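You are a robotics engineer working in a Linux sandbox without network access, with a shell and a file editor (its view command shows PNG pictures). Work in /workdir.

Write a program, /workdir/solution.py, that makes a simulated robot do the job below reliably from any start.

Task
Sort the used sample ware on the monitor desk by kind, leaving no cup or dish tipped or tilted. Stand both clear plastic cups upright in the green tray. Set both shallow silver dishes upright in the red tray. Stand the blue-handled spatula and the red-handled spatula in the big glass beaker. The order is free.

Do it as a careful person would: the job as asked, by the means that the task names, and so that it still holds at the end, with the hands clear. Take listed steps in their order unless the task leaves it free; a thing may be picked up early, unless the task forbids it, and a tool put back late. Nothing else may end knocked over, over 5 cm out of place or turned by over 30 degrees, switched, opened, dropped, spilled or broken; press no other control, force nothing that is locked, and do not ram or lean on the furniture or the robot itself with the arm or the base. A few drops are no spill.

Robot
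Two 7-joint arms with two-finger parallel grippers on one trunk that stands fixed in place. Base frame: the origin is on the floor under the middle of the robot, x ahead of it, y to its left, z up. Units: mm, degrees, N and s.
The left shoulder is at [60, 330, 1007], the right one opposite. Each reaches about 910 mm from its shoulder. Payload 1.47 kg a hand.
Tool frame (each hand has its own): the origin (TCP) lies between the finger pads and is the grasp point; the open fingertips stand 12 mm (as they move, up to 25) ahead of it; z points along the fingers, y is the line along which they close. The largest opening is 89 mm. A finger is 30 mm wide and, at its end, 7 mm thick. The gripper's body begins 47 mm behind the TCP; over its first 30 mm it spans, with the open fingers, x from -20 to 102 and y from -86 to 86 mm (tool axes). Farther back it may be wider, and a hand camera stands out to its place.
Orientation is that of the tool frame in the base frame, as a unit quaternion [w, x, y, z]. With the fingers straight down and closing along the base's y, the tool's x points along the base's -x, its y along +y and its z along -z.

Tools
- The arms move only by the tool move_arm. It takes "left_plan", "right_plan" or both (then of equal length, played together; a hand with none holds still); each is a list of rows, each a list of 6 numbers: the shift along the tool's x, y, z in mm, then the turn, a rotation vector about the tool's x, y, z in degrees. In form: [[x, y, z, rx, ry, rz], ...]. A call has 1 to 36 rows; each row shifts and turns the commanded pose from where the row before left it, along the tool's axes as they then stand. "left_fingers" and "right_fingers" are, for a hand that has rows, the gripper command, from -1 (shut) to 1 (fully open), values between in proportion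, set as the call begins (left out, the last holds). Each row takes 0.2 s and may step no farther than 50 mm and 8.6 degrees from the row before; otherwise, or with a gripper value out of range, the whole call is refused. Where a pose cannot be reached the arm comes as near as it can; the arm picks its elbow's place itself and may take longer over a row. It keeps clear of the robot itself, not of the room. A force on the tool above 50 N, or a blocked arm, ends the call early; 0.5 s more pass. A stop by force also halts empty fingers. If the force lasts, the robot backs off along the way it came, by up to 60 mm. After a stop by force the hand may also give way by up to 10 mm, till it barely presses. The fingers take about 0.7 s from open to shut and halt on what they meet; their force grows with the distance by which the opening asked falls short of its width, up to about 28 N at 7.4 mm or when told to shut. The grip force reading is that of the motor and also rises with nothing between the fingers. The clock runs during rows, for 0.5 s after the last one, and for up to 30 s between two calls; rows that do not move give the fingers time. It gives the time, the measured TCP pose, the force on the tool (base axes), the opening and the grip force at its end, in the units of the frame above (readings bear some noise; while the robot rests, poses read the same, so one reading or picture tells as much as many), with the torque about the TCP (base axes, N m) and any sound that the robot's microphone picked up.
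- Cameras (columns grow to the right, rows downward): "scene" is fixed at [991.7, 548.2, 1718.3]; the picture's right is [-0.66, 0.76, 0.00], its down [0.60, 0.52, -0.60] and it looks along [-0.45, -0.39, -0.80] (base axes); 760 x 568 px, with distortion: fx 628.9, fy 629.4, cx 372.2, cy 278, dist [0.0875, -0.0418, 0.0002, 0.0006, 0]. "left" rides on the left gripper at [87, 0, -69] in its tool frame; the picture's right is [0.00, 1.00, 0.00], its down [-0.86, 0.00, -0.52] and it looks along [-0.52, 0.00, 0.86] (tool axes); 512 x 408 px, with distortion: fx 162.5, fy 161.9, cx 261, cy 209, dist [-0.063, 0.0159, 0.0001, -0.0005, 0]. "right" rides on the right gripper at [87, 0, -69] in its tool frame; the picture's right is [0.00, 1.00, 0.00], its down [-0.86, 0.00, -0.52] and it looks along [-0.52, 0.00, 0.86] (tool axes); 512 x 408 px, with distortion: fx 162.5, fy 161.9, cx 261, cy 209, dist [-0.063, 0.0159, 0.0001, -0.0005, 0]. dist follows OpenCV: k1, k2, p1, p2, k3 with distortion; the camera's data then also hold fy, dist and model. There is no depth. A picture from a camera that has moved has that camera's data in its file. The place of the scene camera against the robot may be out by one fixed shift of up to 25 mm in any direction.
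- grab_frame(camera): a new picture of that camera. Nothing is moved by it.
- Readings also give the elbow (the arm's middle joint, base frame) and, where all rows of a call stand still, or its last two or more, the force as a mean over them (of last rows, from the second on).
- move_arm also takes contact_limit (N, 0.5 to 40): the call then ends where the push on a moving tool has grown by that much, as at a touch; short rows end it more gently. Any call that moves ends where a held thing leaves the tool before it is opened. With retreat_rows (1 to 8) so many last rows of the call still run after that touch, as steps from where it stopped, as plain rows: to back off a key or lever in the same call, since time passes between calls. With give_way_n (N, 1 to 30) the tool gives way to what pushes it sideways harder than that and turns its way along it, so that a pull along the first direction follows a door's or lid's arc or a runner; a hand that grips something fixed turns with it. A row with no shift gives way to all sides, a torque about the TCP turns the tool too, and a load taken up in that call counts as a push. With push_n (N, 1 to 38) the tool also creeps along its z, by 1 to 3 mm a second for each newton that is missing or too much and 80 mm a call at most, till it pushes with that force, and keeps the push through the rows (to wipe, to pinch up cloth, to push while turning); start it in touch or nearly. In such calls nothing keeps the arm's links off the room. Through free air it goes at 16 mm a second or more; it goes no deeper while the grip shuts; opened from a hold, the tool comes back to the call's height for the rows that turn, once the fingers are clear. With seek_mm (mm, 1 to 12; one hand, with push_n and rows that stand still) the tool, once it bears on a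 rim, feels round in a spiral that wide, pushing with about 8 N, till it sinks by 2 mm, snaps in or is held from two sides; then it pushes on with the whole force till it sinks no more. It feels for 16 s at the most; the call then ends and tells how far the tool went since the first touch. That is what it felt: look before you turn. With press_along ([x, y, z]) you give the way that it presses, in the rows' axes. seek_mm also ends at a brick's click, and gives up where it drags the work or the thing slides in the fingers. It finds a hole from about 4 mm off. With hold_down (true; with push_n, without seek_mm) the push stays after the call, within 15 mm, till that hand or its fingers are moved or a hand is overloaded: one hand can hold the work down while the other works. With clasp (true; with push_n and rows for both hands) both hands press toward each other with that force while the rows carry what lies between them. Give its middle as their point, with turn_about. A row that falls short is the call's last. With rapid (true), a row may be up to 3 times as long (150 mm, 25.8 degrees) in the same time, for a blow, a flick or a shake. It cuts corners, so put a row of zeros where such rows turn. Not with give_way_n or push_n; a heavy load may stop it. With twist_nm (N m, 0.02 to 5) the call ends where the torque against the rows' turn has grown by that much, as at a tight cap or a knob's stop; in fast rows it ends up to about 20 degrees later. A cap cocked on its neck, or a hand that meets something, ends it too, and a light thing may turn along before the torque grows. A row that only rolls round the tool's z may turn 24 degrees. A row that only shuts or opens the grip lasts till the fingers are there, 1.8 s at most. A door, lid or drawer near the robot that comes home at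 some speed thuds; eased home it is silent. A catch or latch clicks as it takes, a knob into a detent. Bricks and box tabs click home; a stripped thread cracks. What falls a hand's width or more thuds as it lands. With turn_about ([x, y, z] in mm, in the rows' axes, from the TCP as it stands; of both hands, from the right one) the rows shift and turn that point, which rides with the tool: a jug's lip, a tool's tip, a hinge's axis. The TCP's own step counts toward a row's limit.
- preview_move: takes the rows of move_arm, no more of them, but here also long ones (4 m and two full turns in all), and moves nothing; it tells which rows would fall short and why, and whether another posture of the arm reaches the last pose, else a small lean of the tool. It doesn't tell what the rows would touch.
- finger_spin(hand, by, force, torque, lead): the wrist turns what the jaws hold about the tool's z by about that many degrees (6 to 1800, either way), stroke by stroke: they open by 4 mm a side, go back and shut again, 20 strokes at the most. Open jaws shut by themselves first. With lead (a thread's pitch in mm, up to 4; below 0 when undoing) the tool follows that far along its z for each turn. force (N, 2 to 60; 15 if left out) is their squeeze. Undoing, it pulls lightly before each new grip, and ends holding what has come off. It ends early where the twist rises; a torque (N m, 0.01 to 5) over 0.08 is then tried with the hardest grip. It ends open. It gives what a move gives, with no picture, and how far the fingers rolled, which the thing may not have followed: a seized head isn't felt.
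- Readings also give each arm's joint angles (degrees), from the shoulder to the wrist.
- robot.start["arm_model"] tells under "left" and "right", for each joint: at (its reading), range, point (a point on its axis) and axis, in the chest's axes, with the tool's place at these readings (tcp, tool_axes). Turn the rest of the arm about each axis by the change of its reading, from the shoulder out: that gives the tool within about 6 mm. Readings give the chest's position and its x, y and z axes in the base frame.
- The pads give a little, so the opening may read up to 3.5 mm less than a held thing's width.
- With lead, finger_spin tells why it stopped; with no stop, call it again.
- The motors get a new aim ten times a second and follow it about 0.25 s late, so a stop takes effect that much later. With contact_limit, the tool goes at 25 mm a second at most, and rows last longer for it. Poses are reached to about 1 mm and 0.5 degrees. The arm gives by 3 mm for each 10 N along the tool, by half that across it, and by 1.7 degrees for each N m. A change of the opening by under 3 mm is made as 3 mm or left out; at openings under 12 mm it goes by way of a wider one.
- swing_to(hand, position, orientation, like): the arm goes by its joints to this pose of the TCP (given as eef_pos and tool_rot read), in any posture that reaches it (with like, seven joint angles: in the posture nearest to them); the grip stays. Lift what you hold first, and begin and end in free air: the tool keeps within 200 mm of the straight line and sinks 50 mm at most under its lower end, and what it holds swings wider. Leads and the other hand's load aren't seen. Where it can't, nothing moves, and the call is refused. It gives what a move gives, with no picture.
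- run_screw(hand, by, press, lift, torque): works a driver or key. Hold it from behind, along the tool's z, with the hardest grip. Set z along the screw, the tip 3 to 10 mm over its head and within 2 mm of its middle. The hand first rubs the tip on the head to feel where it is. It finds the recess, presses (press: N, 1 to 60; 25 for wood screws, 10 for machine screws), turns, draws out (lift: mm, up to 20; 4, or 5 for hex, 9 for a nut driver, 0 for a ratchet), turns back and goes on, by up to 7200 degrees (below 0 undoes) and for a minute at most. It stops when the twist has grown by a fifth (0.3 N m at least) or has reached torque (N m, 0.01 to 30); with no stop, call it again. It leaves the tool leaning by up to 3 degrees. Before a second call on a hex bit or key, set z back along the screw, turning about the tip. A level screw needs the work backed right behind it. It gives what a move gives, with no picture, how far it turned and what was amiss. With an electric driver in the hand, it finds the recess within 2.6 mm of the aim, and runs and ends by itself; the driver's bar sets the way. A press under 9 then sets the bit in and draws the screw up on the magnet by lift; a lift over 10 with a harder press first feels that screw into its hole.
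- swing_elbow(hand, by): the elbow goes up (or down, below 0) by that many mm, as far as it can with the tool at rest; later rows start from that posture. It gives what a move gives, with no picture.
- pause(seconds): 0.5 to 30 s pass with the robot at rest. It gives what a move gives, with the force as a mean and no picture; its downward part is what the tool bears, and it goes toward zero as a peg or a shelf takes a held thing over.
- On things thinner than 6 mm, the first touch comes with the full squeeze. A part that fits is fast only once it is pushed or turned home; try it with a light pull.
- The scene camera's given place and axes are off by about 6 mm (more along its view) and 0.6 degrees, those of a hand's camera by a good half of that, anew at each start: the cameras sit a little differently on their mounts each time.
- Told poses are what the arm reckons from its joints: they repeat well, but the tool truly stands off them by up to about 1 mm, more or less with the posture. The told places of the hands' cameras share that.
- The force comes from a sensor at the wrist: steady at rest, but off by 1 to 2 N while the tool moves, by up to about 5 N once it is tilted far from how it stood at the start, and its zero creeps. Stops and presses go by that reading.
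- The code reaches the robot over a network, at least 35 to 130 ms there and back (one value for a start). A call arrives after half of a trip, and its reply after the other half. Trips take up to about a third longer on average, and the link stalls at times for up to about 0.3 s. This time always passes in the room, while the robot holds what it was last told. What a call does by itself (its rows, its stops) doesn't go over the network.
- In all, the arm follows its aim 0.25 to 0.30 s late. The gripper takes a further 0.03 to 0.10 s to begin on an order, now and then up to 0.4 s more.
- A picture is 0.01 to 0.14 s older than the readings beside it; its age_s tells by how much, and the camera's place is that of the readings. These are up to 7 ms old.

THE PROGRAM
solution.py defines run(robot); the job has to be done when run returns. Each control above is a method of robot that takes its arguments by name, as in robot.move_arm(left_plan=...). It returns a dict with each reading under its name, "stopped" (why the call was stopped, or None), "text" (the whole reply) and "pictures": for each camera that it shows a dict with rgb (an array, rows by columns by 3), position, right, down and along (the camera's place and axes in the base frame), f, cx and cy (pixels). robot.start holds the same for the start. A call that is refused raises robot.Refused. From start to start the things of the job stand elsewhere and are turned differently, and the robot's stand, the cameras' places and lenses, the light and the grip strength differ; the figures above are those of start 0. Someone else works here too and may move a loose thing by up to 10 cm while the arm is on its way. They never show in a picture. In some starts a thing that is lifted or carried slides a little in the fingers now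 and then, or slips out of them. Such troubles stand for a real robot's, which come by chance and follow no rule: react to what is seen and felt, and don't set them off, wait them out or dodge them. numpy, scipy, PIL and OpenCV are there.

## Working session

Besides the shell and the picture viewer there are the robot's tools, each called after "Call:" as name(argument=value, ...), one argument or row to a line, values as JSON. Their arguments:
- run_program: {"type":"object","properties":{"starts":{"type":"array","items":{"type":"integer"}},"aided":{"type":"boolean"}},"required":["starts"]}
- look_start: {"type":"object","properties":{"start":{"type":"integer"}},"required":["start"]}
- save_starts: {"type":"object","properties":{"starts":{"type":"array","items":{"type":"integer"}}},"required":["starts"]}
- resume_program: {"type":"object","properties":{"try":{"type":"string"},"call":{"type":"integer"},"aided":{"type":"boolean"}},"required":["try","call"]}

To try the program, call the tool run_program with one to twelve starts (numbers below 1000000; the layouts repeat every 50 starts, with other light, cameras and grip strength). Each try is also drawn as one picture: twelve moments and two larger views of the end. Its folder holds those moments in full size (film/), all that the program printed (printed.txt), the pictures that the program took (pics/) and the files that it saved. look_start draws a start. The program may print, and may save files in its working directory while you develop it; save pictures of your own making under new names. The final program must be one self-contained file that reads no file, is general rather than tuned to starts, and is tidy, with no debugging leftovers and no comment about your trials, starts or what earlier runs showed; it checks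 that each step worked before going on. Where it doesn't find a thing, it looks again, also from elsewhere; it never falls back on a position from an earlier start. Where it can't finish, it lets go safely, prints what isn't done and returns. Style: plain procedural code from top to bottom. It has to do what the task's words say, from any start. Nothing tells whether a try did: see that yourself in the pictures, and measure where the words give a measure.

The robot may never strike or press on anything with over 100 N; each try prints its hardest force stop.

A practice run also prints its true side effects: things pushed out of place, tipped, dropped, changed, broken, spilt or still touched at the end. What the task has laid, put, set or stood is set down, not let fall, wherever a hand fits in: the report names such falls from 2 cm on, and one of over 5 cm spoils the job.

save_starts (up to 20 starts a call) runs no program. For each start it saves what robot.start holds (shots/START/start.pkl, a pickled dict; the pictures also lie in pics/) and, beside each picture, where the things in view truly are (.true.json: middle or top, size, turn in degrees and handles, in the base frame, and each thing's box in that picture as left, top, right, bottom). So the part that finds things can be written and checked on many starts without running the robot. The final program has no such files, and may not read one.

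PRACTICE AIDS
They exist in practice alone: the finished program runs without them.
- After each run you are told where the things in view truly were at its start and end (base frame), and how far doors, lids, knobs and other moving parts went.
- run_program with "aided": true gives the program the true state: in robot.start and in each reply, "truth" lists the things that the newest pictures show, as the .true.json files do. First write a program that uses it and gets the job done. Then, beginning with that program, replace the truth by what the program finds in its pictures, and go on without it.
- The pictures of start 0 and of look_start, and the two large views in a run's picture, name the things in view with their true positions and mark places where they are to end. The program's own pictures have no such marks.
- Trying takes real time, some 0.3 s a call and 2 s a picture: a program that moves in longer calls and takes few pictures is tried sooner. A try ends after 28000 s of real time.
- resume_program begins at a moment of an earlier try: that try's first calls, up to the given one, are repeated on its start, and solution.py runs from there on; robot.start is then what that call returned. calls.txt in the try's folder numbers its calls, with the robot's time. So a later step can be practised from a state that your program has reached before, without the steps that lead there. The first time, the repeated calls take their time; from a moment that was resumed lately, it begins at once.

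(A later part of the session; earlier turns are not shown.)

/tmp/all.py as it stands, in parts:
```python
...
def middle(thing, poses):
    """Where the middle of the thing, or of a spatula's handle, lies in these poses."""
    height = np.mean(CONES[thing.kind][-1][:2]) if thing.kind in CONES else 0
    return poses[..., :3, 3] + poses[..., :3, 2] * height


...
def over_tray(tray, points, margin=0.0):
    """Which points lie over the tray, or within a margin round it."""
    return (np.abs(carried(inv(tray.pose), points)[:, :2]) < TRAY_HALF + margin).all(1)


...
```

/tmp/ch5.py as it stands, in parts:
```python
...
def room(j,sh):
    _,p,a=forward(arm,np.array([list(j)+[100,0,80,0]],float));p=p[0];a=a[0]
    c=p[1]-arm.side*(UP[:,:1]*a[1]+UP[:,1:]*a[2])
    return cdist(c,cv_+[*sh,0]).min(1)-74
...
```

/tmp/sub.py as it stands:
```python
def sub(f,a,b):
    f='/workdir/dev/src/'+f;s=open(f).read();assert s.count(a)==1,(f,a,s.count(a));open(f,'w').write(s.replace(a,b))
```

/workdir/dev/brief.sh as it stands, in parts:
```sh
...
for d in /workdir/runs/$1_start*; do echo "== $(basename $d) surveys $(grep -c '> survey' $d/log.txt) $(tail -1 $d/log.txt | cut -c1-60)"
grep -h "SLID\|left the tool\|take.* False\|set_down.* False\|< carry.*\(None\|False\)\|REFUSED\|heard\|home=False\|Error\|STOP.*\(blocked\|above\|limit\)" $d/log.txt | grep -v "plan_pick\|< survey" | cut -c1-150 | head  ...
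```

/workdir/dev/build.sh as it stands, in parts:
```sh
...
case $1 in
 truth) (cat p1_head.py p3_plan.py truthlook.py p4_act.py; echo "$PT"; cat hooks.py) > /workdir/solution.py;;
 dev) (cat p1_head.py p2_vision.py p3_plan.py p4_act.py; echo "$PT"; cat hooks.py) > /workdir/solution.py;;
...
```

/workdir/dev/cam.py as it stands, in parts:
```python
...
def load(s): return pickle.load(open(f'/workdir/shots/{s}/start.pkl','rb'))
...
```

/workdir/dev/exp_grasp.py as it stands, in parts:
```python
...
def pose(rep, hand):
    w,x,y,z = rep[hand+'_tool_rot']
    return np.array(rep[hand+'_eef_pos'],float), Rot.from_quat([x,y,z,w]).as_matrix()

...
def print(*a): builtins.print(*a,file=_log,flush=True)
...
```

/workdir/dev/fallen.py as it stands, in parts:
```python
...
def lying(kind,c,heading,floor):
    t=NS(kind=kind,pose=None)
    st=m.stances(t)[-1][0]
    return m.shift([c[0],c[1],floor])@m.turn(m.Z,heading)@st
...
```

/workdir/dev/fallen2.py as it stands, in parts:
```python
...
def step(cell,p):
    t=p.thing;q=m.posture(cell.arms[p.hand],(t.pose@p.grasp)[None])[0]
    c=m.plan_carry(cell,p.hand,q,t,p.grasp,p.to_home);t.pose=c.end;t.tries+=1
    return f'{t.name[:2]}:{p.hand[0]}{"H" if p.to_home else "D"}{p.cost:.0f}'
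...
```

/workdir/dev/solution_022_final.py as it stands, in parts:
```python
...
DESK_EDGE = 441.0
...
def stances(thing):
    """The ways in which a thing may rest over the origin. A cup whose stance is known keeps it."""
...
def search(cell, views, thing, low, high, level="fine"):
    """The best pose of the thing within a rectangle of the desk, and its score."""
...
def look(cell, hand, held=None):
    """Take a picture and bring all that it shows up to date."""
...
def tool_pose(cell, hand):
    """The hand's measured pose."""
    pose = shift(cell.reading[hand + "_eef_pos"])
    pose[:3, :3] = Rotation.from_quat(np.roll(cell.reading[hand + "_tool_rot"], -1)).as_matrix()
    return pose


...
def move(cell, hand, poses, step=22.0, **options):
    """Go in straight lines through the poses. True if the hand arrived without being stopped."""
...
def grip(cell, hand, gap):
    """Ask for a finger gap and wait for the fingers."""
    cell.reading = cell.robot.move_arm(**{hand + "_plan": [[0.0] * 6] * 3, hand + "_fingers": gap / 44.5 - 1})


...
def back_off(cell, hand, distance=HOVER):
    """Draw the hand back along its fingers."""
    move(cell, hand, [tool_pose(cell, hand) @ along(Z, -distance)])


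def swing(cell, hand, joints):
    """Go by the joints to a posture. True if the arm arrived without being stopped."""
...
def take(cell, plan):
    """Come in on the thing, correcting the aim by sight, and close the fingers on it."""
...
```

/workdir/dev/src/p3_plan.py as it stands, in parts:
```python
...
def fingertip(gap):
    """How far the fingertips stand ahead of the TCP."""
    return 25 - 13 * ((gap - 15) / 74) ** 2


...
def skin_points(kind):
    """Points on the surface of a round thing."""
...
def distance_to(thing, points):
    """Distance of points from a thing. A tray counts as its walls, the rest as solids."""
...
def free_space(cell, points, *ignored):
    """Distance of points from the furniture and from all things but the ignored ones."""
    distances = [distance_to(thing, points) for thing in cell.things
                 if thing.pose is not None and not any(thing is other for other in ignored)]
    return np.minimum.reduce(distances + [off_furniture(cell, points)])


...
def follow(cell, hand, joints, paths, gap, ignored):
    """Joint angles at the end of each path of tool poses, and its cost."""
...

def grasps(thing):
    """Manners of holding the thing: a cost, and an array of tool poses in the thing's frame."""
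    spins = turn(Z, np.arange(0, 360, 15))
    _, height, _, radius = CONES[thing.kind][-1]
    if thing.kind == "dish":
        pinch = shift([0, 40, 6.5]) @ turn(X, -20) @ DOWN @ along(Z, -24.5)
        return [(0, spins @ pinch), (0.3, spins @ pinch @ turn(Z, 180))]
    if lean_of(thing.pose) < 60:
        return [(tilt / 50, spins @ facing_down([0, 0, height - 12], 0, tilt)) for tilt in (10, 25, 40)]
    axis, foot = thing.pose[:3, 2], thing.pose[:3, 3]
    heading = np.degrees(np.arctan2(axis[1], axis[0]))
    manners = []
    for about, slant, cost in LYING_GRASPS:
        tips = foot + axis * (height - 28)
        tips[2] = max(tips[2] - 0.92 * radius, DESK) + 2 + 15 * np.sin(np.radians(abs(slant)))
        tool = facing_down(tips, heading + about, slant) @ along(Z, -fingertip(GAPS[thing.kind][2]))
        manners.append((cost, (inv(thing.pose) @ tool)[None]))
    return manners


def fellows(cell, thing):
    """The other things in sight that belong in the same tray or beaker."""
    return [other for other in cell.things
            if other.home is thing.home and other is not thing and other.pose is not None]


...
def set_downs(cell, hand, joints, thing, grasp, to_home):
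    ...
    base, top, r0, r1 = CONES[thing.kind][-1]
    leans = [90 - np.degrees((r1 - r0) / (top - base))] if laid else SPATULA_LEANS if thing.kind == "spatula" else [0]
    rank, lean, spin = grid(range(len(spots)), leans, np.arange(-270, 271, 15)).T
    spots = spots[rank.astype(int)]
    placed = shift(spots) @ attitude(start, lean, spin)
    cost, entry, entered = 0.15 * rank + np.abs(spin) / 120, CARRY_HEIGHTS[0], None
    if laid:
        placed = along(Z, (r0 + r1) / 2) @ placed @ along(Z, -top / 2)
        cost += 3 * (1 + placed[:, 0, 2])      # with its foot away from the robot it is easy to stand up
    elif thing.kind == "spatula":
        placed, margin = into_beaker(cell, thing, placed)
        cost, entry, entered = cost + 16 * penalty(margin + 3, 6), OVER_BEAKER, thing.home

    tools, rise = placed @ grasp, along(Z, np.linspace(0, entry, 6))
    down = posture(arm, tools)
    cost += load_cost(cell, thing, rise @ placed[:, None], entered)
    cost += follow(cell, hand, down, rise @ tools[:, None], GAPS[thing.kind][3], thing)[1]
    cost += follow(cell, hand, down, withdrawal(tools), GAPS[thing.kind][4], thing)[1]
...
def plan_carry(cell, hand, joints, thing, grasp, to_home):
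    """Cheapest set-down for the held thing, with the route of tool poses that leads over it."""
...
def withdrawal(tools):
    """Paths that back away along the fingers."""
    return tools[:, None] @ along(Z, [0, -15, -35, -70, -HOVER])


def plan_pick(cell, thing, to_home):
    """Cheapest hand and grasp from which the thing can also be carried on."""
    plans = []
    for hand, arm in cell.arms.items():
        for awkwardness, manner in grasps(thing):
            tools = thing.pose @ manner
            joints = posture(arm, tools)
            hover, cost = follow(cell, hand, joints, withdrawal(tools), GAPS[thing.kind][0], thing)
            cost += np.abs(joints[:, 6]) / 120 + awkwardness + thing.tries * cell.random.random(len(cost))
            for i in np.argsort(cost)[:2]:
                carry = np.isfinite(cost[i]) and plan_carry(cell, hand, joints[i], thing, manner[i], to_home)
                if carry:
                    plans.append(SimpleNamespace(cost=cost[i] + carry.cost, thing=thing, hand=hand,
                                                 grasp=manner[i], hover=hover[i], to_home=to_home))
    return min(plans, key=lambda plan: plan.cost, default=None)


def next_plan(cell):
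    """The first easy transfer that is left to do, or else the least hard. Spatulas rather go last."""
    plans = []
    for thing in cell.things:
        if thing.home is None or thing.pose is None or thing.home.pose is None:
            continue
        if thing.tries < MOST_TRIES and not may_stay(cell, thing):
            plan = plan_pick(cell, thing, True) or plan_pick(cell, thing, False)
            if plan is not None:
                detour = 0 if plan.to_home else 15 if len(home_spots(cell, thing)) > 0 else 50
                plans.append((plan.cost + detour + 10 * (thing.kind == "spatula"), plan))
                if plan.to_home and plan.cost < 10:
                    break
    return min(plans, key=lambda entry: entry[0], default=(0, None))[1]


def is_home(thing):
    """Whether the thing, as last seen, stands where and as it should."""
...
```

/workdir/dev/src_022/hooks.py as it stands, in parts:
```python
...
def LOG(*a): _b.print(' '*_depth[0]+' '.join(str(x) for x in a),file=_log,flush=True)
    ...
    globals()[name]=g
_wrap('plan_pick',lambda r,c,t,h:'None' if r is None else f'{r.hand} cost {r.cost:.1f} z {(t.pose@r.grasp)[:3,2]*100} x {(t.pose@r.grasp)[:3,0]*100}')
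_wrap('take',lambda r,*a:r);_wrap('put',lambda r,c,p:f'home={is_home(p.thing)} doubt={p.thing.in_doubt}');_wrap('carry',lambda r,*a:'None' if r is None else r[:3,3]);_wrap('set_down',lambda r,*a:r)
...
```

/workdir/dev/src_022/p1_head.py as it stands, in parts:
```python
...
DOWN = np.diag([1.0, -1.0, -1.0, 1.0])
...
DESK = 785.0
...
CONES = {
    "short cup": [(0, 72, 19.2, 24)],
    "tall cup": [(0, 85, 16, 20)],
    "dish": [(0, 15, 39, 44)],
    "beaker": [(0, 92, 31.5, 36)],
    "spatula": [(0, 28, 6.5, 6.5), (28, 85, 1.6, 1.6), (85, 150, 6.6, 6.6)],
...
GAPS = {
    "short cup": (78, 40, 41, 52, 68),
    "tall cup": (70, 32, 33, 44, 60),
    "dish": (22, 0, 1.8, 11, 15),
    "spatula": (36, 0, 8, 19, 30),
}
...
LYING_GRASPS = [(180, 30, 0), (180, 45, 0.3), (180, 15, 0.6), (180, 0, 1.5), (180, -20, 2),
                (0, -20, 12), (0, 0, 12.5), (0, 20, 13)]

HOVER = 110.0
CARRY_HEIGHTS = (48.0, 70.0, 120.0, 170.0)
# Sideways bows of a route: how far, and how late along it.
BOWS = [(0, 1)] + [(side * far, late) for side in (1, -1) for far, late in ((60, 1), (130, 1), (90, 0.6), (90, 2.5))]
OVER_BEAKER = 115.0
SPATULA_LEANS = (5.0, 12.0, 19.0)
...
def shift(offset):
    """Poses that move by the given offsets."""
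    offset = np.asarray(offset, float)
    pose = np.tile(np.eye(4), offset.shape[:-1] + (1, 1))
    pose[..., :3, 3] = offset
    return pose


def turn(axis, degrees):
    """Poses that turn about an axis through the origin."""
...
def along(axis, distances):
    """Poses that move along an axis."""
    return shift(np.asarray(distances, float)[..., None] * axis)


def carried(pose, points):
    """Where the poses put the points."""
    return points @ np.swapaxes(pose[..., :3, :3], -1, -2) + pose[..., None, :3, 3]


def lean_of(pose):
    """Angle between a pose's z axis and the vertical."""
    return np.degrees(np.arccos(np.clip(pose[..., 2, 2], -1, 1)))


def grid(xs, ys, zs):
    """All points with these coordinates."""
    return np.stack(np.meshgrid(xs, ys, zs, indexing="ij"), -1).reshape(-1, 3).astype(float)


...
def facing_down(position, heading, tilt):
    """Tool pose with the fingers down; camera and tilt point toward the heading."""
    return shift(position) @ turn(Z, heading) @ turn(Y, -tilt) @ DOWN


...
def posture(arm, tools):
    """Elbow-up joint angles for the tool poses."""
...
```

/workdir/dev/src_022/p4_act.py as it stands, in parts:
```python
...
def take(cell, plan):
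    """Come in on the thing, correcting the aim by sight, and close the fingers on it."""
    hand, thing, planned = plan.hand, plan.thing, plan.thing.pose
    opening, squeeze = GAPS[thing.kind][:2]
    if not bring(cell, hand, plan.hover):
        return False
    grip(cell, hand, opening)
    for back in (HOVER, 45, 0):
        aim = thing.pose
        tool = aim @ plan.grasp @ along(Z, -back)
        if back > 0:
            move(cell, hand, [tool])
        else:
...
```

```bash
cd /workdir/dev && python3 - <<'EOF'
exec(open('/tmp/sub.py').read())
f='p3_plan.py'
sub(f,'''        cost += 3 * (1 + placed[:, 0, 2])      # with its foot away from the robot it is easy to stand up
''','''        cost += 3 * (1 - placed[:, :3, 2] @ EASY_AXIS[thing.kind])
''')
sub(f,'''    """Manners of holding the thing: a cost, and an array of tool poses in the thing's frame."""
''','''    """Manners of holding the thing: a cost, the gap to come in with, and tool poses in the thing's frame."""
    opening, _, narrowest = GAPS[thing.kind][:3]
''')
sub(f,'''[(0, spins @ pinch), (0.3, spins @ pinch @ turn(Z, 180))]''','''[(0, opening, spins @ pinch), (0.3, opening, spins @ pinch @ turn(Z, 180))]''')
sub(f,'''[(tilt / 50, spins @ facing_down''','''[(tilt / 50, opening, spins @ facing_down''')
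sub(f,'''along(Z, -fingertip(GAPS[thing.kind][2]))
        manners.append((cost, (inv(thing.pose) @ tool)[None]))
''','''along(Z, -fingertip(narrowest))
        manners.append((cost, opening, (inv(thing.pose) @ tool)[None]))
    if "cup" in thing.kind:
        tools = [facing_down(foot + axis * (height - back), heading + about, slant) @ turn(X, roll)
                 for back in BACKS for about in (0, 180) for slant, roll in TIGHT_GRASPS]
        manners.append((15, opening - 17, inv(thing.pose) @ tools @ along(Z, 8 - fingertip(narrowest))))
''')
sub(f,'''        for awkwardness, manner in grasps(thing):''','''        for awkwardness, opening, manner in grasps(thing):''')
sub(f,'''withdrawal(tools), GAPS[thing.kind][0], thing)''','''withdrawal(tools), opening, thing)''')
sub(f,'''                                                 grasp=manner[i], hover=hover[i], to_home=to_home))''','''                                                 grasp=manner[i], hover=hover[i], to_home=to_home))'''.replace('hover=hover[i],','opening=opening, hover=hover[i],'))
sub(f,'''            plan = plan_pick(cell, thing, True) or plan_pick(cell, thing, False)
''','''            plan = plan_pick(cell, thing, True)
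            if plan is None or "cup" in thing.kind and lean_of(thing.pose) > 60 and plan.cost > 15 + 5 * thing.tries:
                plan = plan_pick(cell, thing, False) or plan
''')
sub('p4_act.py','''    opening, squeeze = GAPS[thing.kind][:2]
''','''    opening, squeeze = plan.opening, GAPS[thing.kind][1]
''')
sub('p1_head.py','''                (0, -20, 12), (0, 0, 12.5), (0, 20, 13)]
''','''                (0, -20, 12), (0, 0, 12.5), (0, 20, 13)]
# Narrow, shallow grasps on a cup that lies close to something: slant, and roll that lifts one finger over a wall.
TIGHT_GRASPS = [(0, 0), (20, 0), (-20, 0), (35, 0), (-35, 0), (0, 20), (0, -20)]
BACKS = (18, 34, 50)
# A thing that is laid down to be taken anew is easy to stand up if its axis points this way.
EASY_AXIS = {"spatula": -X, "short cup": Y - X / 4, "tall cup": Y - X / 4}
''')
EOF
cat > gen.py <<'EOF'
"many fallen things per layout -> /tmp/fall_KIND_S.pkl"
from fallen2 import *
import copy
def route(cell,t):
    p=m.plan_pick(cell,t,True)
    if p is None: return None
    q=m.posture(cell.arms[p.hand],(t.pose@p.grasp)[None])[0];c=m.plan_carry(cell,p.hand,q,t,p.grasp,True)
    return m.middle(t,c.route@np.linalg.inv(p.grasp)),c.end
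for s in map(int,sys.argv[1:]):
    cell=mk(s);rng=np.random.default_rng(s);out=[]
    if any(t.pose is None for t in cell.things): continue
    for t in cell.things[3:]:
        r=route(cell,t)
        if r is None: continue
        R,end=r
        for k in range(4):
            for _ in range(300):
                i=rng.integers(len(R));h=rng.uniform(0,360);ctr=R[i,:2]+rng.normal(0,12,2)
                if 'cup' in t.kind: ctr=ctr+rng.uniform(0,55)*np.array([np.cos(np.radians(h)),np.sin(np.radians(h))])
                floor=788 if any(m.over_tray(g,np.r_[ctr,790][None])[0] for g in cell.things[:2]) else 785
                t.pose=lying(t.kind,ctr,h,floor)
                if m.free_space(cell,m.carried(t.pose,m.skin_points(t.kind)),t).min()>-0.5 and ctr[0]>cell.room[0]+m.DESK_EDGE+15:
                    out.append((t.name,copy.deepcopy(cell)));break
        t.pose=end
        if t.kind=='spatula':
            a=t.pose[:3,2]*[1,1,0];a/=np.linalg.norm(a);t.pose=m.shift(t.home.pose[:3,3]-28*a+[0,0,6])@m.turn(np.cross(m.Z,a),34)
    pickle.dump(out,open(f'/tmp/fall_{s}.pkl','wb'))
EOF
export OMP_NUM_THREADS=1 OPENBLAS_NUM_THREADS=1; (timeout 280 python3 fallen2.py s47 2 4 6 11 18 0 > /tmp/f0.txt & timeout 280 python3 fallen2.py 104 109 111 119 121 117 > /tmp/f1.txt; wait); cat /tmp/f0.txt /tmp/f1.txt; (timeout 280 python3 gen.py $(seq 0 14) & timeout 280 python3 gen.py $(seq 15 29); wait); ls /tmp/fall_*.pkl | wc -l
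```

```text
s47 sh:lD12 sh:lH7 DONE
2 short cup [645. 305. 807.] h33  near green tray 2 sh:lD21 sh:lH9 DONE
4 tall cup [645. 398. 806.] h29 TRAY near green tray 3 ta:lD27 ta:lH7 DONE
6 short cup [488. 391. 810.] h135 TRAY near green tray 2 sh:lD38 sh:lH6 DONE
11 short cup [645. 290. 807.] h10  near green tray 0 sh:lD25 sh:lH9 DONE
18 short cup [577. 409. 807.] h30  near green tray 0 sh:lD31 sh:lH6 DONE
0 short cup [678. 318. 807.] h6  near green tray 61 sh:lD17 sh:lH8 DONE
104 tall cup [665. 103. 803.] h45  near beaker 29 ta:lD4 ta:lH4 DONE
109 short cup [545. 212. 810.] h119 TRAY near green tray 0 sh:lD25 sh:lH7 DONE
111 short cup [585. 286. 807.] h-123  near green tray -0 sh:lD26 sh:rD3 sh:lH13 DONE
119 tall cup [685. 401. 803.] h52  near beaker 21 ta:lD31 ta:lH17 DONE
121 short cup [595. 239. 807.] h-20  near green tray 8 sh:lD21 sh:lH7 DONE
117 tall cup [580. 220. 803.] h141  near green tray 12 ta:lD11 ta:lH8 DONE
12
```

```bash
cd /workdir/dev && cat > fallen3.py <<'EOF'
from fallen2 import *
import glob
def chain(cell,t):
    out=[];t.tries=1
    for _ in range(4):
        p=m.plan_pick(cell,t,True)
        if p is None or 'cup' in t.kind and m.lean_of(t.pose)>60 and p.cost>15+5*t.tries: p=m.plan_pick(cell,t,False) or p
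        if p is None: return out,False
        out.append(step(cell,p)+('T' if p.opening<m.GAPS[t.kind][0] else ''))
        if p.to_home: return out,True
    return out,False
kind,part=sys.argv[1],int(sys.argv[2])
for f in sorted(glob.glob('/tmp/fall_*.pkl'))[part::2]:
    for k,(name,cell) in enumerate(pickle.load(open(f,'rb'))):
        if kind not in name: continue
        t=next(o for o in cell.things if o.name==name)
        if m.is_home(t): continue
        for o in cell.things[3:]:
            if o is not t and not m.is_home(o): o.pose=None
        near=min((m.distance_to(o,m.carried(t.pose,m.skin_points(t.kind))).min(),o.name) for o in cell.things if o is not t and o.pose is not None)
        info=f'{f[10:-4]}/{k} {t.name} {m.middle(t,t.pose)} h{np.degrees(np.arctan2(t.pose[1,2],t.pose[0,2])):.0f} {"TRAY" if any(m.over_tray(g,m.middle(t,t.pose)[None])[0] for g in cell.things[:2]) else ""} near {near[1]} {near[0]:.0f}'
        t0=time.time();out,ok=chain(cell,t);print(info,*out,'DONE' if ok else 'STUCK',f'{time.time()-t0:.0f}s',flush=True)
EOF
export OMP_NUM_THREADS=1 OPENBLAS_NUM_THREADS=1; (for k in cup spat dish; do python3 fallen3.py $k 0 > /tmp/g_${k}0.txt & python3 fallen3.py $k 1 > /tmp/g_${k}1.txt; wait; done); for k in cup spat dish; do cat /tmp/g_$k?.txt > /tmp/g.txt; echo $k $(wc -l < /tmp/g.txt) stuck $(grep -c STUCK /tmp/g.txt) relay $(grep -c ":.D" /tmp/g.txt) tight $(grep -c "[0-9]T " /tmp/g.txt); grep STUCK /tmp/g.txt; done
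```

```text
Still running in the background as job /tmp/bash_jobs.1000/122c9b167cb6 (pid 16410).
```

```bash
wc -l /tmp/g_*.txt; grep -h STUCK /tmp/g_*.txt; cat /tmp/g_cup?.txt | awk '{print $NF}' | tr -d s | sort -n | tail -5 | tr '\n' ' '
```

```text
   48 /tmp/g_cup0.txt
   48 /tmp/g_cup1.txt
   40 /tmp/g_spat0.txt
   29 /tmp/g_spat1.txt
  165 total
0/22 blue spatula [468. 290. 791.] h-61  near beaker 11 STUCK 2s
15/18 red spatula [473. 213. 791.] h7  near beaker 1 STUCK 2s
15/20 blue spatula [457. 205. 791.] h9  near beaker 14 STUCK 2s
15/21 blue spatula [470. 263. 791.] h53  near beaker 0 STUCK 3s
15/22 blue spatula [460. 218. 791.] h59  near beaker -0 STUCK 2s
17/20 blue spatula [725.  53. 791.] h-67  near beaker 22 STUCK 1s
19/17 red spatula [636. 196. 791.] h-174  near green tray 6 STUCK 1s
3/16 red spatula [711. 203. 791.] h-115  near beaker 9 STUCK 2s
34 34 36 38 38 
```

```bash
cat /tmp/bash_jobs.1000/122c9b167cb6/stdout /tmp/bash_jobs.1000/122c9b167cb6/stderr | cut -c1-200; grep -h "[0-9]T " /tmp/g_cup?.txt | cut -c1-130 | head -12; grep -h ":.D.*:.D" /tmp/g_*.txt | cut -c1-150
```

```text
cup 96 stuck 0 relay 65 tight 14
spat 84 stuck 9 relay 6 tight 0
0/22 blue spatula [468. 290. 791.] h-61  near beaker 11 STUCK 2s
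15/18 red spatula [473. 213. 791.] h7  near beaker 1 STUCK 2s
15/20 blue spatula [457. 205. 791.] h9  near beaker 14 STUCK 2s
15/21 blue spatula [470. 263. 791.] h53  near beaker 0 STUCK 3s
15/22 blue spatula [460. 218. 791.] h59  near beaker -0 STUCK 2s
17/20 blue spatula [725.  53. 791.] h-67  near beaker 22 STUCK 1s
19/17 red spatula [636. 196. 791.] h-174  near green tray 6 STUCK 1s
3/16 red spatula [711. 203. 791.] h-115  near beaker 9 STUCK 2s
5/18 red spatula [713. 334. 791.] h-51  near green tray 4 STUCK 1s
dish 90 stuck 0 relay 0 tight 0
0/0 tall cup [677. 535. 806.] h97 TRAY near green tray 1 ta:lD32T ta:lH17 DONE 13s
0/6 short cup [606. 426. 807.] h-113  near green tray 2 sh:lD27T sh:lH9 DONE 14s
19/1 tall cup [744.  85. 803.] h-101  near green tray 99 ta:lD21T ta:lH5 DONE 21s
20/3 tall cup [629. 407. 803.] h32  near green tray -0 ta:lD30T ta:lD5 ta:lH6 DONE 32s
4/1 tall cup [518. 479. 806.] h136 TRAY near green tray 0 ta:lD35T ta:lH5 DONE 20s
4/7 short cup [674. 372. 810.] h-22 TRAY near green tray 4 sh:lD32T sh:lH8 DONE 16s
16/7 short cup [524. 375. 810.] h-133 TRAY near green tray 0 sh:lD34T sh:lH13 DONE 15s
2/3 tall cup [659. 303. 803.] h152  near green tray 4 ta:lD22T ta:lH24 DONE 12s
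2/4 short cup [636. 323. 807.] h67  near green tray -0 sh:lD25T sh:lH10 DONE 12s
3/0 tall cup [575. 434. 803.] h85  near green tray 6 ta:lD32T ta:lH4 DONE 19s
3/4 short cup [646. 453. 810.] h113 TRAY near green tray 0 sh:lD28T sh:lH10 DONE 17s
3/5 short cup [709. 261. 807.] h11  near beaker 24 sh:lD22T sh:lH10 DONE 17s
20/3 tall cup [629. 407. 803.] h32  near green tray -0 ta:lD30T ta:lD5 ta:lH6 DONE 32s
```

```bash
cd /workdir/dev && python3 - <<'EOF'
exec(open('/tmp/sub.py').read())
import re
f='/workdir/dev/src/p3_plan.py';s=open(f).read()
a=s.index('def grasps(thing):');b=s.index('def fellows(')
s=s[:a]+'''def across(thing, gap, about, slant, roll=0, back=28, depth=25):
    """A grasp across a lying thing, some way back from its top, as deep as the ground allows."""
    _, height, _, radius = CONES[thing.kind][-1]
    axis = thing.pose[:3, 2]
    centre = thing.pose[:3, 3] + axis * (height - back)
    tips = facing_down(centre, np.degrees(np.arctan2(axis[1], axis[0])) + about, slant) @ turn(X, roll)
    lowest = max(centre[2] - 0.92 * radius, DESK) + 2 + np.abs(tips[2, :2]) @ [15, gap / 2]
    tips[2, 3] = max(lowest, centre[2] - depth)
    return inv(thing.pose) @ tips @ along(Z, -fingertip(GAPS[thing.kind][2]))


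def grasps(thing, to_home):
    """Manners of holding the thing: a cost, the gap to come in with, and tool poses in the thing's frame."""
    gap, spins = GAPS[thing.kind][0], turn(Z, np.arange(0, 360, 15))
    if thing.kind == "dish":
        pinch = shift([0, 40, 6.5]) @ turn(X, -20) @ DOWN @ along(Z, -24.5)
        return [(0, gap, spins @ pinch), (0.3, gap, spins @ pinch @ turn(Z, 180))]
    if lean_of(thing.pose) < 60:
        rim = (CONES[thing.kind][-1][1] - 12) * Z
        return [(tilt / 50, gap, spins @ facing_down(rim, 0, tilt)) for tilt in (10, 25, 40)]
    manners = [(cost, gap, across(thing, gap, about, slant)[None]) for about, slant, cost in LYING_GRASPS]
    if not to_home:
        gap, most = TIGHT_GRASPS[thing.kind]
        ways = grid(np.arange(-40, 41, 20), [-most, 0, most], [15, 32, 50])
        manners += [(15 + np.abs(ways[:, 1]) / 4, gap, np.array([across(thing, gap, about, *way, 8) for way in ways]))
                    for about in (0, 180)]
    return manners


'''+s[b:]
open(f,'w').write(s)
sub('p3_plan.py','in grasps(thing):','in grasps(thing, to_home):')
sub('p1_head.py','''# Narrow, shallow grasps on a cup that lies close to something: slant, and roll that lifts one finger over a wall.
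TIGHT_GRASPS = [(0, 0), (20, 0), (-20, 0), (35, 0), (-35, 0), (0, 20), (0, -20)]
BACKS = (18, 34, 50)
''','''# To fetch a lying thing from close beside another: a narrower gap, and how far the hand may lean sideways.
TIGHT_GRASPS = {"short cup": (61, 20), "tall cup": (53, 20), "spatula": (24, 12)}
''')
sub('/../fallen3.py','''        if kind not in name: continue
''','''        if (f'{f[10:-4]}/{k}' not in sys.argv[3:]) if sys.argv[3:] else kind not in name: continue
''')
EOF
export OMP_NUM_THREADS=1 OPENBLAS_NUM_THREADS=1; L="$(grep -h 'STUCK\|[0-9]T ' /tmp/g_*.txt | cut -d' ' -f1)"; echo $L > /tmp/hard.txt; (timeout 560 python3 fallen3.py x 0 $L > /tmp/h0.txt & timeout 560 python3 fallen3.py x 1 $L > /tmp/h1.txt; wait); cat /tmp/h0.txt /tmp/h1.txt | cut -c1-130; grep -h -A3 '"lab spatula"' ../shots/0/pics/000_scene.true.json | head -5 | cut -c1-300 | grep -o '"name": "lab spatula".\{0,160\}' | head -1
```

```text
0/0 tall cup [677. 535. 806.] h97 TRAY near green tray 1 ta:lD34T ta:lH17 DONE 11s
0/6 short cup [606. 426. 807.] h-113  near green tray 2 sh:lD27T sh:lH9 DONE 17s
0/22 blue spatula [468. 290. 791.] h-61  near beaker 11 bl:lD39T bl:lH18 DONE 20s
15/18 red spatula [473. 213. 791.] h7  near beaker 1 re:lD39T re:lH7 DONE 18s
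15/20 blue spatula [457. 205. 791.] h9  near beaker 14 bl:rD33T bl:rH16 DONE 18s
15/21 blue spatula [470. 263. 791.] h53  near beaker 0 STUCK 3s
15/22 blue spatula [460. 218. 791.] h59  near beaker -0 bl:lD32T bl:rH16 DONE 21s
17/20 blue spatula [725.  53. 791.] h-67  near beaker 22 bl:lD25T bl:lH16 DONE 19s
19/1 tall cup [744.  85. 803.] h-101  near green tray 99 ta:lD25T ta:rD3 ta:lH5 DONE 31s
19/17 red spatula [636. 196. 791.] h-174  near green tray 6 re:lD29T re:lH12 DONE 11s
20/3 tall cup [629. 407. 803.] h32  near green tray -0 ta:lD29T ta:lH7 DONE 11s
4/1 tall cup [518. 479. 806.] h136 TRAY near green tray 0 ta:lD35T ta:lH7 DONE 10s
4/7 short cup [674. 372. 810.] h-22 TRAY near green tray 4 sh:lD35T sh:lH9 DONE 10s
16/7 short cup [524. 375. 810.] h-133 TRAY near green tray 0 sh:lD31T sh:lH9 DONE 14s
2/3 tall cup [659. 303. 803.] h152  near green tray 4 ta:lD23T ta:lH6 DONE 14s
2/4 short cup [636. 323. 807.] h67  near green tray -0 sh:lD23T sh:lH11 DONE 16s
3/0 tall cup [575. 434. 803.] h85  near green tray 6 ta:lD30T ta:lH6 DONE 13s
3/4 short cup [646. 453. 810.] h113 TRAY near green tray 0 sh:lD27T sh:lH11 DONE 13s
3/5 short cup [709. 261. 807.] h11  near beaker 24 sh:lD21T sh:lH11 DONE 17s
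3/6 short cup [680. 436. 810.] h-25 TRAY near green tray 0 sh:lD28T sh:lH11 DONE 14s
3/16 red spatula [711. 203. 791.] h-115  near beaker 9 STUCK 2s
5/1 tall cup [602. 352. 803.] h22  near green tray 0 ta:lD31T ta:lH6 DONE 11s
5/18 red spatula [713. 334. 791.] h-51  near green tray 4 re:lD25T re:lH15 DONE 14s
```

```bash
cd /workdir && md5sum solution.py dev/solution_022_final.py && diff <(cd dev/src_022; cat p1_head.py p2_vision.py p3_plan.py p4_act.py) <(cd dev/src; cat p1_head.py p2_vision.py p3_plan.py p4_act.py) | grep -c '^[<>]'
cat > dev/src/stage.py <<'EOF'

# ======== staged drops (practice only) ========
_put=put;_staged=set();_rng=[None];_WHO=[]
def _normal_free(cell,t):
    for hand,arm in cell.arms.items():
        for _,gap,manner in grasps(t,True):
            tools=t.pose@manner
            if np.isfinite(follow(cell,hand,posture(arm,tools),withdrawal(tools),gap,t)[1]).any(): return True
    return False
def _stage(cell,hand,t,tight):
    rng=_rng[0];arm=cell.arms[hand];cup='cup' in t.kind;keep=t.pose
    flat=stances(SimpleNamespace(kind=t.kind,pose=None))[-1][0]
    for n in range(1500):
        h=rng.uniform(0,360);c=t.home.pose[:2,3]+rng.uniform(-1,1,2)*(170 if cup else 85)
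        floor=DESK+3*any(over_tray(g,np.r_[c,790][None])[0] for g in cell.things[:2])
        t.pose=shift([*c,floor])@turn(Z,h)@flat;pts=carried(t.pose,skin_points(t.kind));room=free_space(cell,pts,t).min()
        if room<2 or pts[:,0].min()<cell.room[0]+DESK_EDGE+15 or room>(14 if tight else 60): continue
        if tight and _normal_free(cell,t): continue
        lie=t.pose
        for up in (8,20,35,50):
            goal=shift(lie[:3,3]+up*Z)@turn(Z,h)@turn(Y,65 if cup else 90)@turn(Z,np.arange(0,360,2))
            tools=goal@t.grasp;tools=tools[(np.abs(tools[:,2,1])<0.03)&(tools[:,2,2]<-0.45)]
            if len(tools)==0: continue
            q=posture(arm,tools);cost=follow(cell,hand,q,along(Z,[0,40,80,130])@tools[:,None],GAPS[t.kind][4],t)[1]+follow(cell,hand,q,withdrawal(tools),GAPS[t.kind][4],t)[1]
            if cost.min()<14:
                tool=tools[cost.argmin()];t.pose=keep;LOG('STAGE',t.name,'tight' if tight else '',middle(t,lie),'h%.0f'%h,'up',up,'room %.0f'%room,'n',n)
                move(cell,hand,[along(Z,150)@tool_pose(cell,hand)])
                swing(cell,hand,posture(arm,(along(Z,150)@tool)[None])[0]);move(cell,hand,[tool],step=15)
                return True
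    t.pose=keep;return False
def put(cell,plan):
    t,hand=plan.thing,plan.hand
    if _rng[0] is None:
        _rng[0]=np.random.default_rng(int(abs(cell.things[0].pose[:2,3].sum())*10));_WHO.extend([_rng[0].choice(['tall cup','short cup','short cup']),_rng[0].choice(['red spatula','blue spatula'])])
    if t.name in _WHO and t.name not in _staged:
        _staged.add(t.name)
        if _stage(cell,hand,t,_rng[0].random()<0.7):
            t.pose,t.in_doubt,t.views=None,True,[]
            grip(cell,hand,GAPS[t.kind][4]);back_off(cell,hand);look(cell,hand);return
    _put(cell,plan)
EOF
sed -i 's#^ final)# stage) (cat p1_head.py p2_vision.py p3_plan.py p4_act.py; echo "$PT"; cat hooks.py stage.py) > /workdir/solution.py;;\n final)#' dev/build.sh
python3 - <<'EOF'
exec(open('/tmp/sub.py').read())
sub('hooks.py',"f'{r.hand} cost {r.cost:.1f} z","f'{r.hand} cost {r.cost:.1f} gap {r.opening} z")
EOF
dev/build.sh stage
cat > dev/staged.sh <<'EOF'
#!/bin/bash
# staged.sh RUN : what happened to the staged things
for d in /workdir/runs/$1_start*; do echo "== $(basename $d) $(tail -1 $d/printed.txt)"
python3 - $d/log.txt <<'PY'
import sys,re
L=open(sys.argv[1]).read().split('\n');who=None;last={};out=[]
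for l in L:
    s=l.strip()
    if s.startswith('STAGE'): who=' '.join(s.split()[1:3]);out.append('\n '+s[:90])
    elif 'Error' in s or 'Traceback' in s: out.append('\n '+s[:150])
    elif who:
        if s.startswith('< survey'):
            m=re.search(who+r':(None|\([^)]*\) r[-\d.]+( e\d+)?)',s);out.append(' S'+m.group(1))
        elif s.startswith('< plan_pick '+who): last=' '.join(s.split()[4:10]);last=re.sub(r' z.*','',last).replace('True','H').replace('False','D').replace('cost ','c').replace('gap ','g');out.append(' ['+last+']') if 'None' in s and 'False' in s else None
        elif s.startswith('< take '+who): out.append(f' take[{last}]={s.split()[4][0]}')
        elif s.startswith('< put '+who):
            out.append(' put:'+s.split()[4][5]+s.split()[5][6])
        elif 'left the tool' in s: out.append(' SLIP')
print(''.join(out)[1:][:900])
PY
done
EOF
chmod +x dev/staged.sh
```

```text
86e125591ca2ae8c44e40f4a70bb627d  solution.py
86e125591ca2ae8c44e40f4a70bb627d  dev/solution_022_final.py
66
1312 /workdir/solution.py
```

Call:
run_program(
  starts=[130,131,132,133],
  aided=true,
)

```text
start 130: the program ran to its end; ended at 648 s after 345 calls; force stops 0; side effects: none; picture: runs/027_start130/film.png
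truly, at the start (base frame, mm): tall sample cup middle [588.0, 53.0, 828.0], turned -46.0 degrees; passed tray top [549.0, 530.0, 788.0], turned -80.0 degrees; sample cup middle [621.0, 166.0, 821.0], turned -69.0 degrees; weighing dish middle [520.0, 150.0, 793.0], turned -90.0 degrees; rejected tray top [622.0, -310.0, 788.0], turned -101.0 degrees; weighing dish middle [710.0, -130.0, 793.0], turned -90.0 degrees; lab spatula middle [557.0, -2.0, 791.0], turned -175.0 degrees; mixing beaker middle [683.0, 312.0, 831.0], turned 28.0 degrees; lab spatula middle [529.0, -93.0, 791.0], turned -139.0 degrees
truly, at the end (base frame, mm): tall sample cup middle [549.0, 489.0, 831.0], turned -176.0 degrees; passed tray top [549.0, 530.0, 788.0], turned -80.0 degrees; sample cup middle [552.0, 570.0, 824.0], turned -12.0 degrees; weighing dish middle [639.0, -267.0, 795.0], turned 180.0 degrees; rejected tray top [622.0, -310.0, 788.0], turned -101.0 degrees; weighing dish middle [633.0, -357.0, 795.0], turned -136.0 degrees; lab spatula middle [688.0, 322.0, 855.0], turned -132.0 degrees; mixing beaker middle [683.0, 312.0, 831.0], turned 28.0 degrees; lab spatula middle [698.0, 310.0, 859.0], turned -133.0 degrees; die plug knob middle [713.0, -644.0, 1052.0], slid to 0.0 (shut 0.0, open 35.0); passed tray middle [549.0, 530.0, 796.0], turned -80.0 degrees; melt flow tester start button middle [569.0, -692.0, 847.0], slid to -0.0 (shut 0.0, open 4.0); melt flow tester heat button middle [569.0, -726.0, 847.0], slid to -0.0 (shut 0.0, open 4.0); melt flow tester purge button middle [569.0, -760.0, 847.0], slid to -0.0 (shut 0.0, open 4.0)
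truly, parts that move: die plug knob slides from 0 (shut) to 35 (open) mm: 0 at the start, 0 to 0 on the way, 0 at the end; melt flow tester start button slides from 0 (shut) to 4 (open) mm: -0 at the start, -0 to -0 on the way, -0 at the end; melt flow tester heat button slides from 0 (shut) to 4 (open) mm: -0 at the start, -0 to -0 on the way, -0 at the end; melt flow tester purge button slides from 0 (shut) to 4 (open) mm: -0 at the start, -0 to -0 on the way, -0 at the end; computer power button slides from 0 (shut) to 4 (open) mm: -0 at the start, -0 to -0 on the way, -0 at the end; melt flow tester cut button slides from 0 (shut) to 4 (open) mm: -0 at the start, -0 to -0 on the way, -0 at the end; near chair seat turns from 0 (shut) to 360 (open) degrees: -0 at the start, -0 to -0 on the way, -0 at the end; far chair seat turns from 0 (shut) to 360 (open) degrees: -0 at the start, -0 to -0 on the way, -0 at the end
All the ware is sorted.

start 131: the program ran to its end; ended at 928 s after 412 calls; force stops 0; side effects: cup spare tipped; picture: runs/027_start131/film.png
truly, at the start (base frame, mm): tall sample cup middle [575.0, -61.0, 828.0], turned -22.0 degrees; passed tray top [544.0, 360.0, 788.0], turned 23.0 degrees; sample cup middle [561.0, 110.0, 821.0], turned -97.0 degrees; weighing dish middle [473.0, 75.0, 793.0], turned -88.0 degrees; rejected tray top [639.0, -364.0, 788.0], turned 179.0 degrees; weighing dish middle [710.0, -230.0, 793.0], turned -90.0 degrees; lab spatula middle [473.0, -170.0, 791.0], turned -98.0 degrees; mixing beaker middle [682.0, -20.0, 831.0], turned 118.0 degrees; lab spatula middle [681.0, -135.0, 791.0], turned -11.0 degrees; passed tray middle [544.0, 360.0, 796.0], turned 23.0 degrees
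truly, at the end (base frame, mm): tall sample cup middle [585.0, 368.0, 831.0], turned -50.0 degrees; passed tray top [544.0, 360.0, 788.0], turned 23.0 degrees; sample cup middle [535.0, 296.0, 824.0], turned 171.0 degrees; weighing dish middle [592.0, -377.0, 795.0], turned -147.0 degrees; rejected tray top [639.0, -364.0, 788.0], turned 179.0 degrees; weighing dish middle [686.0, -377.0, 795.0], turned -88.0 degrees; lab spatula middle [690.0, -13.0, 855.0], turned -132.0 degrees; mixing beaker middle [682.0, -20.0, 831.0], turned 118.0 degrees; lab spatula middle [678.0, -9.0, 857.0], turned -111.0 degrees; passed tray middle [544.0, 360.0, 796.0], turned 23.0 degrees
truly, parts that move: die plug knob slides from 0 (shut) to 35 (open) mm: 0 at the start, 0 to 0 on the way, 0 at the end; computer power button slides from 0 (shut) to 4 (open) mm: -0 at the start, -0 to -0 on the way, -0 at the end; melt flow tester start button slides from 0 (shut) to 4 (open) mm: -0 at the start, -0 to -0 on the way, -0 at the end; melt flow tester heat button slides from 0 (shut) to 4 (open) mm: -0 at the start, -0 to -0 on the way, -0 at the end; near chair seat turns from 0 (shut) to 360 (open) degrees: -0 at the start, -0 to -0 on the way, -0 at the end
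Not done: short cup

start 132: the program ran to its end; ended at 837 s after 378 calls; force stops 0; side effects: clear cup tipped; cup spare tipped; pass tray was pushed out of place; pass tray was dropped, not set down; picture: runs/027_start132/film.png
truly, at the start (base frame, mm): tall sample cup middle [651.0, -34.0, 828.0], turned 79.0 degrees; passed tray top [609.0, 418.0, 788.0], turned 142.0 degrees; sample cup middle [672.0, 88.0, 821.0], turned -116.0 degrees; weighing dish middle [490.0, 179.0, 793.0], turned 177.0 degrees; rejected tray top [528.0, -385.0, 788.0], turned 175.0 degrees; weighing dish middle [710.0, -130.0, 793.0], turned -90.0 degrees; lab spatula middle [476.0, 12.0, 791.0], turned -100.0 degrees; mixing beaker middle [633.0, 193.0, 831.0], turned 73.0 degrees; lab spatula middle [571.0, 15.0, 791.0], turned 95.0 degrees
truly, at the end (base frame, mm): sample cup middle [522.0, 63.0, 806.0], turned 22.0 degrees; weighing dish middle [578.0, -397.0, 795.0], turned 43.0 degrees; rejected tray top [528.0, -385.0, 788.0], turned 175.0 degrees; weighing dish middle [487.0, -398.0, 795.0], turned 45.0 degrees; lab spatula middle [645.0, 189.0, 856.0], turned 135.0 degrees; mixing beaker middle [633.0, 193.0, 831.0], turned 73.0 degrees; lab spatula middle [634.0, 182.0, 856.0], turned 123.0 degrees; melt flow tester start button middle [569.0, -692.0, 847.0], slid to -0.0 (shut 0.0, open 4.0); rejected tray middle [528.0, -385.0, 796.0], turned 175.0 degrees; melt flow tester heat button middle [569.0, -726.0, 847.0], slid to -0.0 (shut 0.0, open 4.0); melt flow tester purge button middle [569.0, -760.0, 847.0], slid to -0.0 (shut 0.0, open 4.0)
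truly, parts that move: die plug knob slides from 0 (shut) to 35 (open) mm: 0 at the start, 0 to 0 on the way, 0 at the end; melt flow tester start button slides from 0 (shut) to 4 (open) mm: -0 at the start, -0 to -0 on the way, -0 at the end; melt flow tester heat button slides from 0 (shut) to 4 (open) mm: -0 at the start, -0 to -0 on the way, -0 at the end; melt flow tester purge button slides from 0 (shut) to 4 (open) mm: -0 at the start, -0 to -0 on the way, -0 at the end; computer power button slides from 0 (shut) to 4 (open) mm: -0 at the start, -0 to -0 on the way, -0 at the end; melt flow tester cut button slides from 0 (shut) to 4 (open) mm: -0 at the start, -0 to -0 on the way, -0 at the end; melt flow tester power switch turns from 0 (shut) to 24 (open) degrees: -0 at the start, -0 to -0 on the way, -0 at the end; near chair seat turns from 0 (shut) to 360 (open) degrees: -0 at the start, -0 to 3.6 on the way, 3.6 at the end
Not done: tall cup, short cup

start 133: the program ran to its end; ended at 868 s after 427 calls; force stops 0; side effects: none; picture: runs/027_start133/film.png
truly, at the start (base frame, mm): tall sample cup middle [535.0, -33.0, 828.0], turned 115.0 degrees; passed tray top [592.0, 489.0, 788.0], turned 73.0 degrees; sample cup middle [650.0, 130.0, 821.0], turned -90.0 degrees; weighing dish middle [518.0, 193.0, 793.0], turned -179.0 degrees; rejected tray top [589.0, -343.0, 788.0], turned 91.0 degrees; weighing dish middle [710.0, -130.0, 793.0], turned -90.0 degrees; lab spatula middle [536.0, 126.0, 791.0], turned 0.0 degrees; mixing beaker middle [696.0, 216.0, 831.0], turned 105.0 degrees; lab spatula middle [603.0, 14.0, 791.0], turned 75.0 degrees
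truly, at the end (base frame, mm): tall sample cup middle [613.0, 524.0, 831.0], turned 130.0 degrees; passed tray top [592.0, 489.0, 788.0], turned 73.0 degrees; sample cup middle [576.0, 456.0, 824.0], turned 142.0 degrees; weighing dish middle [574.0, -299.0, 795.0], turned -114.0 degrees; rejected tray top [589.0, -343.0, 788.0], turned 91.0 degrees; weighing dish middle [607.0, -388.0, 795.0], turned -120.0 degrees; lab spatula middle [706.0, 220.0, 855.0], turned -129.0 degrees; mixing beaker middle [696.0, 216.0, 831.0], turned 105.0 degrees; lab spatula middle [695.0, 230.0, 857.0], turned -117.0 degrees; melt flow tester start button middle [569.0, -692.0, 847.0], slid to -0.0 (shut 0.0, open 4.0); melt flow tester heat button middle [569.0, -726.0, 847.0], slid to -0.0 (shut 0.0, open 4.0); passed tray middle [592.0, 489.0, 796.0], turned 73.0 degrees; melt flow tester purge button middle [569.0, -760.0, 847.0], slid to -0.0 (shut 0.0, open 4.0)
truly, parts that move: die plug knob slides from 0 (shut) to 35 (open) mm: 0 at the start, 0 to 0 on the way, 0 at the end; melt flow tester start button slides from 0 (shut) to 4 (open) mm: -0 at the start, -0 to -0 on the way, -0 at the end; melt flow tester heat button slides from 0 (shut) to 4 (open) mm: -0 at the start, -0 to -0 on the way, -0 at the end; melt flow tester purge button slides from 0 (shut) to 4 (open) mm: -0 at the start, -0 to -0 on the way, -0 at the end; computer power button slides from 0 (shut) to 4 (open) mm: -0 at the start, -0 to -0 on the way, -0 at the end; melt flow tester cut button slides from 0 (shut) to 4 (open) mm: -0 at the start, -0 to -0 on the way, -0 at the end; melt flow tester power switch turns from 0 (shut) to 24 (open) degrees: -0 at the start, -0 to -0 on the way, -0 at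 the end; near chair seat turns from 0 (shut) to 360 (open) degrees: -0 at the start, -0 to -0 on the way, -0 at the end
All the ware is sorted.
```

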